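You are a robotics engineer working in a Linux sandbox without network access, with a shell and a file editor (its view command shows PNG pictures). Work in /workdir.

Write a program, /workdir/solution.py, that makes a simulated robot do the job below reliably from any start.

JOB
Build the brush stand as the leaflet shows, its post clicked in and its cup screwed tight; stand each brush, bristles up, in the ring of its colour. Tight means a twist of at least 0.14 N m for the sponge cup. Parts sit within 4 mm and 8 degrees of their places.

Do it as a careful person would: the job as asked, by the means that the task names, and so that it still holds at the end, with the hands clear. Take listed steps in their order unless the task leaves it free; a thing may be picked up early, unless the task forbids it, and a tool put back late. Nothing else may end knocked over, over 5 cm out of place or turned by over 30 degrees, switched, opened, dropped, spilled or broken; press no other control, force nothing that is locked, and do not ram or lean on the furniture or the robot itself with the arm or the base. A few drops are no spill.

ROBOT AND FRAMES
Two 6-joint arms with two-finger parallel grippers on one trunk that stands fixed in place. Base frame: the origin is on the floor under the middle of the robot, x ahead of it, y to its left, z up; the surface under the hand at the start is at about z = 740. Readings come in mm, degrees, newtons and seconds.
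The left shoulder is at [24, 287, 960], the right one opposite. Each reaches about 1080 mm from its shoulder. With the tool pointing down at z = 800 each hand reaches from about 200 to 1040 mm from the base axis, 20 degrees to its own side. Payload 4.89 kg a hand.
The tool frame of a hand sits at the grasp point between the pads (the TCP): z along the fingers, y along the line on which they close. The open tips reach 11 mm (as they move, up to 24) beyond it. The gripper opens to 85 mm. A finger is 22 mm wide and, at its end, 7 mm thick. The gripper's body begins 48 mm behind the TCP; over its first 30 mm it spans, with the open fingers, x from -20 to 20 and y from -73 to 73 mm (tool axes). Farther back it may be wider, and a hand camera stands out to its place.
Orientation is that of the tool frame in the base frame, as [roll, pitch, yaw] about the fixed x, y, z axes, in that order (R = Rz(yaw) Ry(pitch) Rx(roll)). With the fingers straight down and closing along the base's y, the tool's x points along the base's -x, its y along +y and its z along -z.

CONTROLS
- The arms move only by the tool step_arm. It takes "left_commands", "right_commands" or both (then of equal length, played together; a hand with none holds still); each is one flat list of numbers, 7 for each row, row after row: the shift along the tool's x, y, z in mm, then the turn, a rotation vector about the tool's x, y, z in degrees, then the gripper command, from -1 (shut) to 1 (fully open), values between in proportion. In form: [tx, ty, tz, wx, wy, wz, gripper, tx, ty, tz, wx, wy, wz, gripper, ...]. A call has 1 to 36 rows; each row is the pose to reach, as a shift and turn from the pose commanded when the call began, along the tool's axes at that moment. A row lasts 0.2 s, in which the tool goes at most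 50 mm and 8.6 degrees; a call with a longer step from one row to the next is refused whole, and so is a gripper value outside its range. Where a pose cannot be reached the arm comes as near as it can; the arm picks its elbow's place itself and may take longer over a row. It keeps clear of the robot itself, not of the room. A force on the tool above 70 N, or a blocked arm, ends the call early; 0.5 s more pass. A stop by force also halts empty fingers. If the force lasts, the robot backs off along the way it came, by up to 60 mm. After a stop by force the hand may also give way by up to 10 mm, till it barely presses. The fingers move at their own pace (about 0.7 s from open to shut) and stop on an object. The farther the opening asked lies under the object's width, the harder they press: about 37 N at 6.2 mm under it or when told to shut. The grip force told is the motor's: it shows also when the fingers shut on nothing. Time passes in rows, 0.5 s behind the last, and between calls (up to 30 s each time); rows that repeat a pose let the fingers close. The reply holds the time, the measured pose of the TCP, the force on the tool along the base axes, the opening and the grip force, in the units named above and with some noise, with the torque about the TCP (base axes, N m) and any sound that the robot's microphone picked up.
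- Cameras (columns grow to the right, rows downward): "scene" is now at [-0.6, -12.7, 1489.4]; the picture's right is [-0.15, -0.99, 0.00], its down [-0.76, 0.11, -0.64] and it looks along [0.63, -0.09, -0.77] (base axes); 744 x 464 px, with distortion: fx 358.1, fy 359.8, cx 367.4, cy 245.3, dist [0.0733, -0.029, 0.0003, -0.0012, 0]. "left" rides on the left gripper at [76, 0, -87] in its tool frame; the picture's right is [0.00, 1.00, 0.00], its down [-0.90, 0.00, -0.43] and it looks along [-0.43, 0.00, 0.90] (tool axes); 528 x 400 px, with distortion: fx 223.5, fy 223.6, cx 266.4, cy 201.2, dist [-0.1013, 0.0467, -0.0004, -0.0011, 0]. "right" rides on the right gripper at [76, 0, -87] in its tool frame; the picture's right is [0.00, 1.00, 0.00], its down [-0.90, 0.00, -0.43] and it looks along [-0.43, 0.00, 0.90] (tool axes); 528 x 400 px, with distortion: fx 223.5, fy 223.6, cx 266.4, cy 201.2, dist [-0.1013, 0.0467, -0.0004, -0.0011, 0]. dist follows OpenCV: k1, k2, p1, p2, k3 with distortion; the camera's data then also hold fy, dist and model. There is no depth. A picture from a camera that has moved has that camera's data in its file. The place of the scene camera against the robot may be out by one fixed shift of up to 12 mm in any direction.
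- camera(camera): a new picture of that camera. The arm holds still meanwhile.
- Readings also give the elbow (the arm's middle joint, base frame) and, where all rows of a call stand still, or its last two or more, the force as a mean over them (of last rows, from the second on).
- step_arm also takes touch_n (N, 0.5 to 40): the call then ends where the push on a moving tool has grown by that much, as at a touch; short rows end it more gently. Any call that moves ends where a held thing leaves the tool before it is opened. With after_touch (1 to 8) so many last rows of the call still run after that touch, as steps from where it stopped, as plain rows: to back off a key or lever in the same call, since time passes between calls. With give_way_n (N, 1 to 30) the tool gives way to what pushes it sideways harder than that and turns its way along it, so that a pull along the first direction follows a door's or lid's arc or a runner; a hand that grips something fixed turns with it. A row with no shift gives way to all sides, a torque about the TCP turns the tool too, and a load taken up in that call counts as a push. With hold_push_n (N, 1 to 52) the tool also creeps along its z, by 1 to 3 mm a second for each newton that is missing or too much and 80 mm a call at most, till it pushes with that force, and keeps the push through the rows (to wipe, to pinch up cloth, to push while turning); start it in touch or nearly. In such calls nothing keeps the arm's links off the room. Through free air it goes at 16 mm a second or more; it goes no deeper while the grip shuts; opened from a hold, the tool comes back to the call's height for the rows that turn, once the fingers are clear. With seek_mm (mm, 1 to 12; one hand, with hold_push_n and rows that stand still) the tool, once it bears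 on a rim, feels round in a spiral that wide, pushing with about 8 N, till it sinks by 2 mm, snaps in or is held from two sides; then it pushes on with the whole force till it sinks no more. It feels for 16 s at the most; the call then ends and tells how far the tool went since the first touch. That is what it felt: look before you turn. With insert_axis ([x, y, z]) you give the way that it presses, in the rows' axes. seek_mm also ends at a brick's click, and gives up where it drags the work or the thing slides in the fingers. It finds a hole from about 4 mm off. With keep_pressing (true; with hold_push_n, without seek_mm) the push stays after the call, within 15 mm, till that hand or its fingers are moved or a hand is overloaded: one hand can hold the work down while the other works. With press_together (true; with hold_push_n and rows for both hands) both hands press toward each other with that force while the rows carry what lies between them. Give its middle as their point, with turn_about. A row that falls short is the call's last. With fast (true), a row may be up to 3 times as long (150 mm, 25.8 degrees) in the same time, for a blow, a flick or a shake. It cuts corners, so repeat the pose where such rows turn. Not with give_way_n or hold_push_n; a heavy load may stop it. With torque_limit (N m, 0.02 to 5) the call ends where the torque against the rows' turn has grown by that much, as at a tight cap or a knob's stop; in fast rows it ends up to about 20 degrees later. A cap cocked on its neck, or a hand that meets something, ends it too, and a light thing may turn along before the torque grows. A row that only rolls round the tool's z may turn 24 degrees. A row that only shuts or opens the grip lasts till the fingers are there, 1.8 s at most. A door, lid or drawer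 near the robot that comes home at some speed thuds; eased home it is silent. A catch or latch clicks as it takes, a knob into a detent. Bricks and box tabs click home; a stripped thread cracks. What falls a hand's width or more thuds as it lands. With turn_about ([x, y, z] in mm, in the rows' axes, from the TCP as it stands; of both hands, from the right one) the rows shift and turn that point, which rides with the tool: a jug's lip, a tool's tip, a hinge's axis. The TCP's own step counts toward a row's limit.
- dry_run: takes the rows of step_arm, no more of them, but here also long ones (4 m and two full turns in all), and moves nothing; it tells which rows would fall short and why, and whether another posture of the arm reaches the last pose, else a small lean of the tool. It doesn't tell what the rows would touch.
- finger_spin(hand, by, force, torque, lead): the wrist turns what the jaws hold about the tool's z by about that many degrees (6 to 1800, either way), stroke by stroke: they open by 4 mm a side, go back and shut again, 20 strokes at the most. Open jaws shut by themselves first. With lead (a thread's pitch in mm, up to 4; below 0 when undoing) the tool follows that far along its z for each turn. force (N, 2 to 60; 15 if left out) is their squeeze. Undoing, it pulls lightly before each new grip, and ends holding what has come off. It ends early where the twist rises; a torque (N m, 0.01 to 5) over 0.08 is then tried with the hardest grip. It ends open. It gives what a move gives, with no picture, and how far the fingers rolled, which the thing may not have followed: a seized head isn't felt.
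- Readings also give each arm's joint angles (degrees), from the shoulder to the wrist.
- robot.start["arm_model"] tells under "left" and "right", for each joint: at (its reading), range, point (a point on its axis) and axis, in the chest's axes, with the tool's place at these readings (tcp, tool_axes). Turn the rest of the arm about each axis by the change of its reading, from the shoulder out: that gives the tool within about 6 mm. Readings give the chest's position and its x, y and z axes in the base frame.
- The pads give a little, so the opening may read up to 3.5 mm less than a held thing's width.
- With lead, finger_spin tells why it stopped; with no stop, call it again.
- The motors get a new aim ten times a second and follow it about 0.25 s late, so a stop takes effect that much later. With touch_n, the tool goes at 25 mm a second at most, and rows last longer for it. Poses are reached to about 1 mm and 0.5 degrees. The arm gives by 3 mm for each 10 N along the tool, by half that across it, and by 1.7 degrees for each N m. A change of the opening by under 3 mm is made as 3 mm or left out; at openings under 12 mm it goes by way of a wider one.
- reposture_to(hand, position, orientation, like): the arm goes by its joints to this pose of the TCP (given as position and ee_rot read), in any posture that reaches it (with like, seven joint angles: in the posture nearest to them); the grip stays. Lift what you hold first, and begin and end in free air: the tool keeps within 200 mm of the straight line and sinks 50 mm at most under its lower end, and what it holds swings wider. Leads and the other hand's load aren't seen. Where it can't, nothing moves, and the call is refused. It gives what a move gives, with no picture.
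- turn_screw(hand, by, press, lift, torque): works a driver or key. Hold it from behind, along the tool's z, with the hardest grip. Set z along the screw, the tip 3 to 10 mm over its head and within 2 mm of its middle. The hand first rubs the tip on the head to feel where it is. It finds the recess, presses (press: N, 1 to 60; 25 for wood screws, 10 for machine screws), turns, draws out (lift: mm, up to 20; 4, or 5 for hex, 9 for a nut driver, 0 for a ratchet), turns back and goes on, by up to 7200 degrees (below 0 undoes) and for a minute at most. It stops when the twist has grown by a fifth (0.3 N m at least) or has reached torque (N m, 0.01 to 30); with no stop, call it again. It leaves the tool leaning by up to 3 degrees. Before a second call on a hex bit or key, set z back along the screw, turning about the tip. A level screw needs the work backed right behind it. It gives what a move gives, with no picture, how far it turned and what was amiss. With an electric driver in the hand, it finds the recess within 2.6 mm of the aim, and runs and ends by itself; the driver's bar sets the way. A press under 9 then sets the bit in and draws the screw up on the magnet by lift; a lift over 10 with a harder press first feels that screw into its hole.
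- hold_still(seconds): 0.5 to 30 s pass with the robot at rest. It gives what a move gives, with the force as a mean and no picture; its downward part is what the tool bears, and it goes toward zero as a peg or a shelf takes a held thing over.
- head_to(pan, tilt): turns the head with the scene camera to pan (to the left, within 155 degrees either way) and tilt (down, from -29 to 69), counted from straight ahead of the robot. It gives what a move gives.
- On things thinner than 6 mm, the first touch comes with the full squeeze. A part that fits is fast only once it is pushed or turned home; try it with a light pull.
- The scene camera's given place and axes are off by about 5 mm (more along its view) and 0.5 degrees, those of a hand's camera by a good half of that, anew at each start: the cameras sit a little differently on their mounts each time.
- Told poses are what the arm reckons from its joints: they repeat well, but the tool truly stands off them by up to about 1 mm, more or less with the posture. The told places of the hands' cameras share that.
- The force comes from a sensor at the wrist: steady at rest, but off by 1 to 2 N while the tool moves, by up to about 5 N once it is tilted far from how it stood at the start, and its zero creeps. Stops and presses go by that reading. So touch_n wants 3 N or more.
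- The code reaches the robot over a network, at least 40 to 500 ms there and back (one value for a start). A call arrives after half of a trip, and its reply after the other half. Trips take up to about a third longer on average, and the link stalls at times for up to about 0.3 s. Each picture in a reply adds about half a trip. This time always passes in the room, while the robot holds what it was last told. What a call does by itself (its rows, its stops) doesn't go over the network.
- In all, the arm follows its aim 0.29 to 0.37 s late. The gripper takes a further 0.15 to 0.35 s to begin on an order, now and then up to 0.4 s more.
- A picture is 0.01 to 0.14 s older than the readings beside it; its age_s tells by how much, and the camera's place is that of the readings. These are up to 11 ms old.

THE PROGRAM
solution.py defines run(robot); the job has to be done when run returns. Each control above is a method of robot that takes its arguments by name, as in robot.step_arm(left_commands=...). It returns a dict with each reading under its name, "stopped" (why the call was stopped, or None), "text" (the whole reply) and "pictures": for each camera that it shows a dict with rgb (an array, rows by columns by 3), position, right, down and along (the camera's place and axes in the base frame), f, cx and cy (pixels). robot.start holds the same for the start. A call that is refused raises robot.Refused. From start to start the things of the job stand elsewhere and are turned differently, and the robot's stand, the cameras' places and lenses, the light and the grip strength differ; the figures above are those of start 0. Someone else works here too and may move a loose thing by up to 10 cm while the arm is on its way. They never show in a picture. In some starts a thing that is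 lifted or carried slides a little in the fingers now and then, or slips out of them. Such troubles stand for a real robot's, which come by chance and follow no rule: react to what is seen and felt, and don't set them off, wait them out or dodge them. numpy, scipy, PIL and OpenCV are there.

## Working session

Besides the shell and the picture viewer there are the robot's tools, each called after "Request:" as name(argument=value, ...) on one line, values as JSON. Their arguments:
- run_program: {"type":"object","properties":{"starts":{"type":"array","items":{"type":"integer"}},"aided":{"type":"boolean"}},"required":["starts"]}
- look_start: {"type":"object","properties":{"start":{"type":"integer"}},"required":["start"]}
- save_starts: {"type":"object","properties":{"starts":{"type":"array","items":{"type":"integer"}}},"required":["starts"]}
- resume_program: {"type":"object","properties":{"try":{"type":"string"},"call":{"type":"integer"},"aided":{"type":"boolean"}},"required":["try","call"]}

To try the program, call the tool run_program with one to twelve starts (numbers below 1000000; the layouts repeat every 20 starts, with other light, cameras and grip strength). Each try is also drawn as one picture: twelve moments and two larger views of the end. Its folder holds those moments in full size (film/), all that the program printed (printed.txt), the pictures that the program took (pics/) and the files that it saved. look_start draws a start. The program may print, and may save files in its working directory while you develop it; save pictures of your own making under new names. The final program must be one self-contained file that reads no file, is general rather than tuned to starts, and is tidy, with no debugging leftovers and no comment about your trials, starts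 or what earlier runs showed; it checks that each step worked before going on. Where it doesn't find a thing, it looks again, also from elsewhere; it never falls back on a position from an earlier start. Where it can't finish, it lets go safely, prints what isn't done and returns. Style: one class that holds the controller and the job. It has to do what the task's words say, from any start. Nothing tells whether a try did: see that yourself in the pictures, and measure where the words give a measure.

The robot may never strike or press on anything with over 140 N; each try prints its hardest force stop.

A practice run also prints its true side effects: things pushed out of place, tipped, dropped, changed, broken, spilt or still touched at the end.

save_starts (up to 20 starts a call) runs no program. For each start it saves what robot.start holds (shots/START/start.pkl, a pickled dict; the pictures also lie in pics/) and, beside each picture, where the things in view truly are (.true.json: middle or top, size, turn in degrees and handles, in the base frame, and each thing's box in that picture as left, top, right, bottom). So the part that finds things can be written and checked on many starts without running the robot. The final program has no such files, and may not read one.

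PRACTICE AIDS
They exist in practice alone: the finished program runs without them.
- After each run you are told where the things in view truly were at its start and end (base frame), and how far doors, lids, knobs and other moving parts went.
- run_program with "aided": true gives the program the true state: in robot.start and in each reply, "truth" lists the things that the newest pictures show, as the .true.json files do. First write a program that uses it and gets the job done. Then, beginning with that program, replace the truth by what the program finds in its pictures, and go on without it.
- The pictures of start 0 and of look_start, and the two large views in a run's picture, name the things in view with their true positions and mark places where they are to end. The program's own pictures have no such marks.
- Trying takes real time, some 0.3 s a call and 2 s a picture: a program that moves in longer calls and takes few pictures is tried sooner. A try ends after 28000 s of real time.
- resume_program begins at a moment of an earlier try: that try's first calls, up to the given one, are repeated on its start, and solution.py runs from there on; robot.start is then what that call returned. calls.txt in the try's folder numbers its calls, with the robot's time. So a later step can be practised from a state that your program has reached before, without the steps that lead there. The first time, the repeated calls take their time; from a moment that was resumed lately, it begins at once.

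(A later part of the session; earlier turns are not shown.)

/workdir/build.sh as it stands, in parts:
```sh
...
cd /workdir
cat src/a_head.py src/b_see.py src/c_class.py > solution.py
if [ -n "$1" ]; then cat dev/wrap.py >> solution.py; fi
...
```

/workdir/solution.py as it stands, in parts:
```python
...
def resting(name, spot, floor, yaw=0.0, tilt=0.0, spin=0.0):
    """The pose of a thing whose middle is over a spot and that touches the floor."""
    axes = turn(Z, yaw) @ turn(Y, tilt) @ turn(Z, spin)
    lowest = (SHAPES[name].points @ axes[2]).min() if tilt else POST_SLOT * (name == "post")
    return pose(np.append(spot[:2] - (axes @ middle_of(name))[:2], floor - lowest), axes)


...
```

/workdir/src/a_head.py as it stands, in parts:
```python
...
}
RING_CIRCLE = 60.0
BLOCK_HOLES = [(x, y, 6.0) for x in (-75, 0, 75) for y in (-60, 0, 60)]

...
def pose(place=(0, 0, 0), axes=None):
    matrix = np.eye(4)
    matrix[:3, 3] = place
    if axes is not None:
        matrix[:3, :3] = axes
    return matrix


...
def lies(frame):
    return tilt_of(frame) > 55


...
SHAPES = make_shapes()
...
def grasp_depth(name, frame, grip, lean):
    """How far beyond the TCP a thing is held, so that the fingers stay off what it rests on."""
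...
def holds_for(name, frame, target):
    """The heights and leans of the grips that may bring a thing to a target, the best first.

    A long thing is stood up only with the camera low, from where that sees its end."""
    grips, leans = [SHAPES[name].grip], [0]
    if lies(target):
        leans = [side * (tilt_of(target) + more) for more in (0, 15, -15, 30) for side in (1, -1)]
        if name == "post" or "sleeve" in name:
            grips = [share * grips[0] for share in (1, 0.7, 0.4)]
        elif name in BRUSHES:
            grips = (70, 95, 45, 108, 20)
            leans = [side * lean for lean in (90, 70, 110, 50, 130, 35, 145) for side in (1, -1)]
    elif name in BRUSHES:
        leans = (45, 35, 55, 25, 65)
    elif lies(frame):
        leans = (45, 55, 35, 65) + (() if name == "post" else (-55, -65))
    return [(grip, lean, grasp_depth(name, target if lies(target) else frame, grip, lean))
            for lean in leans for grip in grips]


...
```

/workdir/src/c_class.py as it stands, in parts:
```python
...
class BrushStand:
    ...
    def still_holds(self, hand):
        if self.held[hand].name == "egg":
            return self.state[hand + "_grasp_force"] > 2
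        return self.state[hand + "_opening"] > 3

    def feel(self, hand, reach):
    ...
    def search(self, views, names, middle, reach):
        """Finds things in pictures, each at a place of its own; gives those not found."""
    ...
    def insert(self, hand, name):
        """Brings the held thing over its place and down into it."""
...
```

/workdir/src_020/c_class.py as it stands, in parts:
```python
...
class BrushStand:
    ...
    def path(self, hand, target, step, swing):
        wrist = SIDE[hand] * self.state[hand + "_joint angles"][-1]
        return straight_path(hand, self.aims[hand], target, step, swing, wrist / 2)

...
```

```bash
cd /workdir && sed -n 398,424p runs/044_start264/log.txt | cut -c1-200; echo; sed -n 876,890p runs/044_start264/log.txt | cut -c1-220; echo; sed -n 1750,1790p runs/044_start264/log.txt | grep -v "^ *[a-z]* \[" | cut -c1-200;  grep -c "held up" runs/02[1-9]*/log.txt runs/03*/log.txt | grep -v ":0"
```

```text
 308.5      < measure True cpu 0.0 cup [533.3 316.6 758.1] yaw 99.9 tilt 68.6 | err [0.3 0.6 0.1] yaw -75.0 tilt 68
 311.5      . step l [528.4 342.7 803.2] [100.  -23.7   0. ] F [ 0.   0.8 -0.5] g 65.3 0.0 {'touch_n': 5}  
 311.5      * view 48 left
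 311.5      > measure cup
 311.5      < measure True cpu 0.0 cup [533.4 316.7 758.1] yaw 99.8 tilt 68.6 | err [0.4 0.7 0.1] yaw -75.0 tilt 68
 314.3      . step l [530.8 331.  775.6] [100.  -23.7   0. ] F [ 0.8 -0.1 -0.3] g 65.3 0.0 {'touch_n': 5}  
 314.3      * view 49 left
 314.3      > measure cup
 314.3      < measure True cpu 0.0 cup [533.7 316.8 758.1] yaw 99.3 tilt 68.6 | err [0.7 0.8 0.1] yaw -75.0 tilt 68
 317.3      . step l [530.7 331.1 775.7] [100.  -23.7   0. ] F [ 0.3 -0.1 -0.4] g 40.4 29.7   
 317.3     < take  cpu 2.9
 319.4     . step l [530.3 331.1 791.6] [100.  -23.7   0. ] F [ 0.3  1.  -0.8] g 40.4 29.5 {'touch_n': 6}  
 319.4     > put_down left
 321.1      . step l [529.8 330.7 835. ] [100.2 -23.6   0.3] F [ 0.4  1.1 -0.3] g 29.6 0.0  stopped in row 3 (left hand): the held thing left the tool; the commanded pose is now the measured one 
 321.1     ! put_down RuntimeError('the left hand was held up')
 321.1    ! set_aside RuntimeError('the left hand was held up')
 321.1   ! fetch RuntimeError('the left hand was held up')
 321.1  ! install RuntimeError('the left hand was held up')
 321.1  > put_back left
 323.3   . step l [529.9 330.7 851. ] [100.2 -23.5   0.3] F [ 0.8  0.8 -0.5] g 0.0 24.2 {'touch_n': 6}  
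 323.3  ! put_back RuntimeError('the cup left the fingers')
 323.3  > recover left cup False
 325.1   . step l [529.5 330.8 910.5] [100.2 -23.5   0.3] F [ 0.6  0.7 -0.6] g 0.0 24.7   
 327.2   . step l [ 529.7  330.9 1019.6] [100.2 -23.5   0.4] F [ 0.3  0.  -0.2] g 0.0 24.1   
 330.5   . step l [ 547.8  411.  1020. ] [18.3 -2.1  0.4] F [ 0.4  0.3 -0.1] g 0.0 23.3   
 333.8   . step l [ 567.1  494.2 1019.6] [-67.3  20.3   0.2] F [ 0.5  0.2 -0.4] g 0.0 24.4   
 335.5   . step l [ 571.5  511.7 1020. ] [-84.8  25.    0.1] F [ 0.6  0.2 -1.1] g 0.0 24.2   

 797.1          [(np.float64(0.03), array([15., 35.,  0.]), 35.0), (np.float64(0.49), array([180. , -53.8,   0. ]), 35.0)]
 797.1       < choose_grasp  cpu 4.3
 885.1       . step r [ 611.  -288.7  953.2] [15.3 34.9 -0.3] F [-0.2 -0.3  1.5] g 35.2 0.0   
 886.5       . step r [ 610.6 -288.5  934. ] [15.4 34.9 -0.3] F [-0.7 -0.2  2.5] g 35.2 0.1   
 886.5       * view 100 right
 889.5       . step r [ 629.5 -283.4  904.9] [15.3 34.9 -0.3] F [-0.8 -0.5  1.9] g 35.2 0.2 {'touch_n': 5}  
 889.5       * view 101 right
 892.3       . step r [ 646.5 -279.2  880.4] [15.3 34.9 -0.3] F [-1.4 -0.6  2.2] g 35.2 0.1 {'touch_n': 5}  
 892.3       * view 102 right
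 894.7       . step r [ 646.2 -279.3  880.6] [15.3 34.9 -0.3] F [-2.  -1.   2.5] g 0.0 20.4   
 894.7      ! take RuntimeError('the green left the fingers')
 894.7     ! set_aside RuntimeError('the green left the fingers')
 894.7    ! make_room RuntimeError('the green left the fingers')
 894.7   ! fetch RuntimeError('the green left the fingers')
 894.7  ! install RuntimeError('the green left the fingers')

1697.0      . step l [ 647.5 -230.3  867.9] [102.1   2.2   0.1] F [ 0.1 -0.4  0.5] g 40.0 0.1   
1697.0      * view 160 left
1700.0      . step l [ 648.1 -229.4  833.6] [102.1   2.2  -0. ] F [ 0.2 -0.3  0.8] g 40.0 0.1 {'touch_n': 5}  
1700.0      * view 161 left
1702.8      . step l [ 648.  -227.5  803.1] [102.1   2.2  -0. ] F [ 0.  -0.6  0.5] g 40.0 0.1 {'touch_n': 5}  
1702.8      * view 162 left
1704.9      . step l [ 648.  -227.5  803.3] [102.1   2.2  -0. ] F [-0.2 -0.8  0.9] g 20.0 29.9   
1704.9     < take  cpu 2.9
1709.1     . step l [ 648.1 -227.8  872.8] [102.1   2.2   0.1] F [-0.1 -1.1 -0.1] g 20.0 29.8 {'touch_n': 6}  
1709.1     > put_down left
1712.0      . step l [ 647.2 -227.2  984.9] [102.1   2.1   0. ] F [ 0.  -1.1  0.4] g 20.0 30.0   
1712.0     ! put_down RuntimeError('the left hand was held up')
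1712.0    ! set_aside RuntimeError('the left hand was held up')
1712.0   ! fetch RuntimeError('the left hand was held up')
1712.0  ! install RuntimeError('the left hand was held up')
1712.0  > put_back left
1713.8   . step l [ 645.7 -225.7  994.5] [102.1   1.8  -0.2] F [ 0.5 -0.7 -0.7] g 20.0 30.0 {'touch_n': 6}  
1713.8   > put_down left
1715.6    . step l [ 645.9 -226.   993.3] [102.1   1.9  -0.2] F [ 0.1 -1.2 -1. ] g 20.0 29.4   
1717.7    . step l [ 647.8 -227.4  848.6] [102.1   2.1  -0. ] F [ 0.2 -1.   0.1] g 20.0 29.9   
1723.7    . step l [ 648.  -227.3  803.3] [102.1   2.1  -0. ] F [ 0.4 -1.   1.1] g 20.0 29.6 {'touch_n': 3} stopped in row 26 (left hand): TOUCH 
1723.7    > release left
1725.4     . step l [ 648.  -227.3  803.3] [102.1   2.1  -0. ] F [ 0.2 -0.8  0.3] g 40.4 0.0   
1727.6     . step l [ 648.2 -229.4  868.2] [102.1   2.1  -0. ] F [-0.2  0.1  0.3] g 40.4 0.1   
1727.6    < release  cpu 0.0
1727.6   < put_down  cpu 0.0
1727.6  < put_back  cpu 0.0
1727.6  > recover left purple False
1729.7   . step l [ 648.8 -232.   933.1] [102.1   2.1  -0. ] F [ 0.5 -0.6 -1. ] g 40.4 0.1   
1731.6   . step l [ 648.  -231.5  976.6] [102.1   1.9  -0.1] F [ 0.3 -1.   0.3] g 40.4 0.0   
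1731.6  ! recover RuntimeError('the left hand was held up')
1731.6  > recover left purple False
1733.0   . step l [ 646.7 -230.3  983.4] [102.1   1.8  -0.2] F [ 0.1 -0.6  0.4] g 40.4 0.1   
1734.7   . step l [ 645.5 -229.1  992.4] [102.1   1.6  -0.4] F [-0.3 -0.3 -0.2] g 40.4 0.0   
1734.7  ! recover RuntimeError('the left hand was held up')
1734.7  > recover left purple True
1736.1   . step l [ 644.9 -228.5 1000.5] [102.1   1.2  -0.6] F [-0.6 -0.6  0. ] g 40.4 0.0   
1738.0   . step l [ 643.6 -227.2 1009.2] [102.1   1.   -0.7] F [ 0.6 -0.6 -0.2] g 40.4 0.1   
1738.0  ! recover RuntimeError('the left hand was held up')
1738.0  > recover left purple False
1739.3   . step l [ 642.5 -226.2 1016.2] [102.1   0.8  -0.9] F [ 0.  -1.1 -0.2] g 40.4 0.0   
runs/021_start125/log.txt:3
runs/021_start127/log.txt:6
runs/021_start129/log.txt:5
runs/021_start130/log.txt:3
runs/024_start142/log.txt:4
runs/026_start181/log.txt:11
runs/026_start182/log.txt:2
runs/026_start187/log.txt:17
runs/026_start189/log.txt:6
runs/026_start191/log.txt:1
runs/036_start235/log.txt:2
runs/039_start260/log.txt:3
runs/039_start262/log.txt:6
runs/039_start265/log.txt:4
```

```bash
cd /workdir && python3 - <<'EOF'
import glob,re
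from collections import Counter
c=Counter(); ex=[]
for f in glob.glob('runs/03[5-9]*/log.txt')+glob.glob('runs/04*/log.txt')+glob.glob('runs/029*/log.txt'):
    held={}
    last=None
    for l in open(f):
        m=re.search(r'> take (\w+) (.*)',l)
        if m: last=(m.group(1)[0],m.group(2).strip())
        if re.search(r'< take +cpu [\d.]+\s*$',l) and last: held[last[0]]=last[1]
        m=re.search(r'> release (\w)',l)
        if m: held.pop(m.group(1),None)
        if 'left the fingers' in l or 'DROP' in l: held.clear()
        m=re.search(r'\. (step|hold) (\w) .* g ([\d.]+) (-?[\d.]+)',l)
        if m and m.group(2) in held:
            o,F=float(m.group(3)),float(m.group(4)); c[held[m.group(2)]=='egg', o>3, F>2]+=1
            if o>3 and F<=8 and held[m.group(2)]!='egg' or held[m.group(2)]=='egg' and F<4: ex.append((f[5:18],held[m.group(2)],o,F,l[l.index(' g ')+12:][:90].strip()))
print(c); 
for e in ex[:30]: print(e)
EOF
```

```text
Counter({(False, True, True): 8314, (True, True, True): 424, (False, True, False): 65, (False, False, True): 11})
('039_start266/', 'purple', 33.5, 0.1, "['heard: thud, thud']")
('039_start266/', 'green', 28.5, 0.0, '')
('039_start266/', 'teal', 29.6, 0.0, "['heard: thud']")
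('039_start266/', 'pink', 33.9, 0.1, '')
('039_start266/', 'white', 31.2, 0.1, '')
('039_start265/', 'green', 28.8, 0.2, "['heard: thud']")
('039_start265/', 'teal', 29.3, 0.0, "['heard: thud']")
('039_start265/', 'pink', 34.1, 0.0, '')
('039_start260/', 'purple', 34.0, 0.1, "['heard: thud']")
('039_start260/', 'yellow', 29.3, 0.1, '')
('039_start260/', 'pink', 34.4, 0.0, "['heard: thud, thud']")
('039_start260/', 'white', 31.2, 0.1, '')
('039_start260/', 'blue', 32.3, 0.0, '')
('036_start235/', 'post', 32.0, 0.0, '')
('036_start235/', 'disc', 21.2, 0.1, 'stopped in row 5 (left hand): the held thing left the tool; the commanded pose is now the')
('036_start235/', 'orange', 28.8, 0.1, "['heard: thud']")
('039_start263/', 'purple', 33.6, 0.0, "['heard: thud']")
('039_start263/', 'green', 28.8, 0.0, "['heard: thud']")
('039_start263/', 'yellow', 29.3, 0.0, "['heard: thud, thud, thud']")
('039_start263/', 'pink', 34.1, 0.0, "['heard: thud, thud']")
('039_start263/', 'blue', 31.9, 0.1, '')
('036_start256/', 'post', 31.9, 0.0, '')
('036_start256/', 'blue', 31.7, 0.2, "['heard: thud']")
('039_start261/', 'red', 32.8, 0.1, "['heard: thud']")
('039_start261/', 'teal', 29.2, 0.0, "['heard: thud, thud']")
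('039_start261/', 'pink', 34.0, 0.1, '')
('039_start261/', 'orange', 29.2, 0.0, '')
('039_start261/', 'blue', 32.0, 0.1, '')
('036_start252/', 'post', 31.6, 0.0, "['heard: thud']")
('036_start252/', 'teal', 29.2, 0.0, '')
```

```bash
cd /workdir && python3 - <<'EOF'
import glob,re
for f in glob.glob('runs/03[5-9]*/log.txt')+glob.glob('runs/04*/log.txt')+glob.glob('runs/029*/log.txt'):
    held={}; last=None; L=open(f).readlines()
    for i,l in enumerate(L):
        m=re.search(r'> take (\w+) (.*)',l)
        if m: last=(m.group(1)[0],m.group(2).strip())
        if re.search(r'< take +cpu [\d.]+\s*$',l) and last: held[last[0]]=last[1]
        m=re.search(r'> release (\w)',l)
        if m: held.pop(m.group(1),None)
        if 'left the fingers' in l or 'DROP' in l: held.clear()
        m=re.search(r'\. (step|hold) (\w) .* g ([\d.]+) (-?[\d.]+)',l)
        if m and m.group(2) in held and float(m.group(3))>3 and float(m.group(4))<=8 and 'DROP' not in L[i+1] and held[m.group(2)]!='egg':
            print(f[5:18],held[m.group(2)],l[l.index(' g '):][:100].strip())
def rep(a,b):
    global s
    assert s.count(a)==1,(a,s.count(a)); s=s.replace(a,b)
p='src/c_class.py'; s=open(p).read()
rep('''        if self.held[hand].name == "egg":
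            return self.state[hand + "_grasp_force"] > 2
        return self.state[hand + "_opening"] > 3
''','''        return self.state[hand + "_opening"] > 3 and self.state[hand + "_grasp_force"] > 2
''')
open(p,'w').write(s)
p='src/a_head.py'; s=open(p).read()
rep('''    return [(grip, lean, grasp_depth(name, target if lies(target) else frame, grip, lean))
            for lean in leans for grip in grips]
''','''    holds = [(grip, lean, grasp_depth(name, target if lies(target) else frame, grip, lean))
             for lean in leans for grip in grips]
    return [(grip, lean, depth) for grip, lean, depth in holds
            if grip + depth * np.cos(np.radians(lean)) < HANDLE_END]
''')
rep('''RING_CIRCLE = 60.0
''','''# Beyond this height on a brush, the pads find nothing firm.
HANDLE_END = 115.0
RING_CIRCLE = 60.0
''')
open(p,'w').write(s)
EOF
./build.sh && python3 - <<'EOF'
import sys; sys.path.insert(0,'/workdir')
import solution as S, numpy as np
for n in ('green','pink','post'):
    up=S.pose((600,0,746)); ly=S.resting(n,np.array([600,0]),756,0,S.SHAPES[n].tilts[0])
    for a,b,t in ((up,up,'up->up'),(ly,up,'ly->up'),(up,ly,'up->ly')):
        print(n,t,[(round(g),round(l),round(d)) for g,l,d in S.holds_for(n,a,b)][:70:3 if t=='up->ly' else 1])
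EOF
```

```text
036_start235/ disc g 21.2 0.1  stopped in row 5 (left hand): the held thing left the tool; the commanded pose is now t
044_start264/ cup g 29.6 0.0  stopped in row 3 (left hand): the held thing left the tool; the commanded pose is now t
1886 solution.py
green up->up [(85, 45, 15), (85, 35, 15), (85, 55, 15), (85, 25, 15), (85, 65, 15)]
green ly->up [(85, 45, 30), (85, 35, 33), (85, 55, 27), (85, 65, 25)]
green up->ly [(70, 90, 21), (108, 90, 20), (95, -90, 21), (20, -90, 22), (45, 70, 25), (95, -70, 24), (70, 110, 25), (108, 110, 24), (95, -110, 24), (20, -110, 26), (45, 50, 30), (95, -50, 28), (70, 130, 30), (108, 130, 28), (95, -130, 29), (20, -130, 31), (20, 35, 35), (20, -35, 35), (45, 145, 36), (70, -145, 35), (108, -145, 33)]
pink up->up [(85, 45, 15), (85, 35, 15), (85, 55, 15), (85, 25, 15), (85, 65, 15)]
pink ly->up [(85, 45, 21), (85, 35, 23), (85, 55, 20), (85, 25, 25), (85, 65, 19)]
pink up->ly [(70, 90, 16), (108, 90, 15), (95, -90, 15), (20, -90, 19), (45, 70, 20), (70, -70, 19), (108, -70, 16), (95, 110, 18), (20, 110, 23), (45, -110, 21), (70, 50, 22), (20, 50, 25), (45, -50, 24), (95, 130, 21), (20, 130, 27), (45, -130, 25), (70, 35, 24), (20, 35, 29), (45, -35, 27), (95, 145, 23), (20, 145, 31), (45, -145, 28)]
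post up->up [(80, 0, 10)]
post ly->up [(80, 45, 32), (80, 55, 29), (80, 35, 36), (80, 65, 27)]
post up->ly [(80, 90, 22), (80, -90, 22), (80, 105, 25), (80, -105, 25), (80, 75, 25), (80, -75, 25), (80, 120, 28), (80, -120, 28)]
```

```bash
cd /workdir && sed -n 40,56p solution.py; awk 'length>100' solution.py | wc -l; python3 -m pyflakes solution.py 2>&1 | head; grep -n -i -E "start[0-9 ]|trial|debug|truth|open\(" solution.py | head -20; rm -rf src_045; cp -r src src_045; cp solution.py solution_045.py
```

```text
# How deep the post stands in the parts board, and how thick it is across its broad faces.
POST_SLOT, POST_THICKNESS = 12.0, 9.0
# The opening that holds the soft egg.
EGG_GRIP = 25.0

# Brushes in the order of their rings, anticlockwise from the back:
# the handle's diameter and length, the whole length, the head's radius.
BRUSHES = {
    "purple": (16.0, 102, 159, 13.5), "yellow": (11.0, 100, 144, 4.5),
    "red": (14.5, 100, 163, 13.0), "teal": (11.0, 102, 149, 5.5),
    "pink": (16.0, 101, 173, 17.0), "white": (13.0, 103, 167, 10.0),
    "orange": (11.0, 97, 139, 4.5), "blue": (14.0, 103, 163, 11.0),
    "green": (11.0, 100, 139, 4.0),
}
# Beyond this height on a brush, the pads find nothing firm.
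HANDLE_END = 115.0
RING_CIRCLE = 60.0
0
python3.13: No module named pyflakes
707:        def misfit(trial):
708:            frame = place(trial[:-1])
711:            off, scale = off + trial[-1], 0.25 * reach
713:            return np.append(robust, trial / spread)
723:    start = np.vstack([np.zeros(len(steps)), np.diag(steps)])
832:                    key=lambda trial: likeness(views, name, trial))
935:            for start in starts]
938:                key=lambda trial: likeness(views, "disc", trial))
945:    fits = [fit_freely(views, "egg", start, (2, 2, 2, 10, 10)) for start in [seat] + starts]
967:    trials = pixels(error, -(shifts @ CAMERA_MOUNT[:3, :3].T)[:, None])
968:    contrast = sample(grey, trials + 2 * normals) - sample(grey, trials - 2 * normals)
974:        def misfit(trial):
975:            off = ((pixels(trial) - edges) * normals).sum(1) * clear
976:            return np.append(off / 0.3, trial / (4, 4, 8, 0.35, 0.35, 0.35))
1104:        start = self.aims[hand]
1533:            self.release(hand, start @ held.frame)
```

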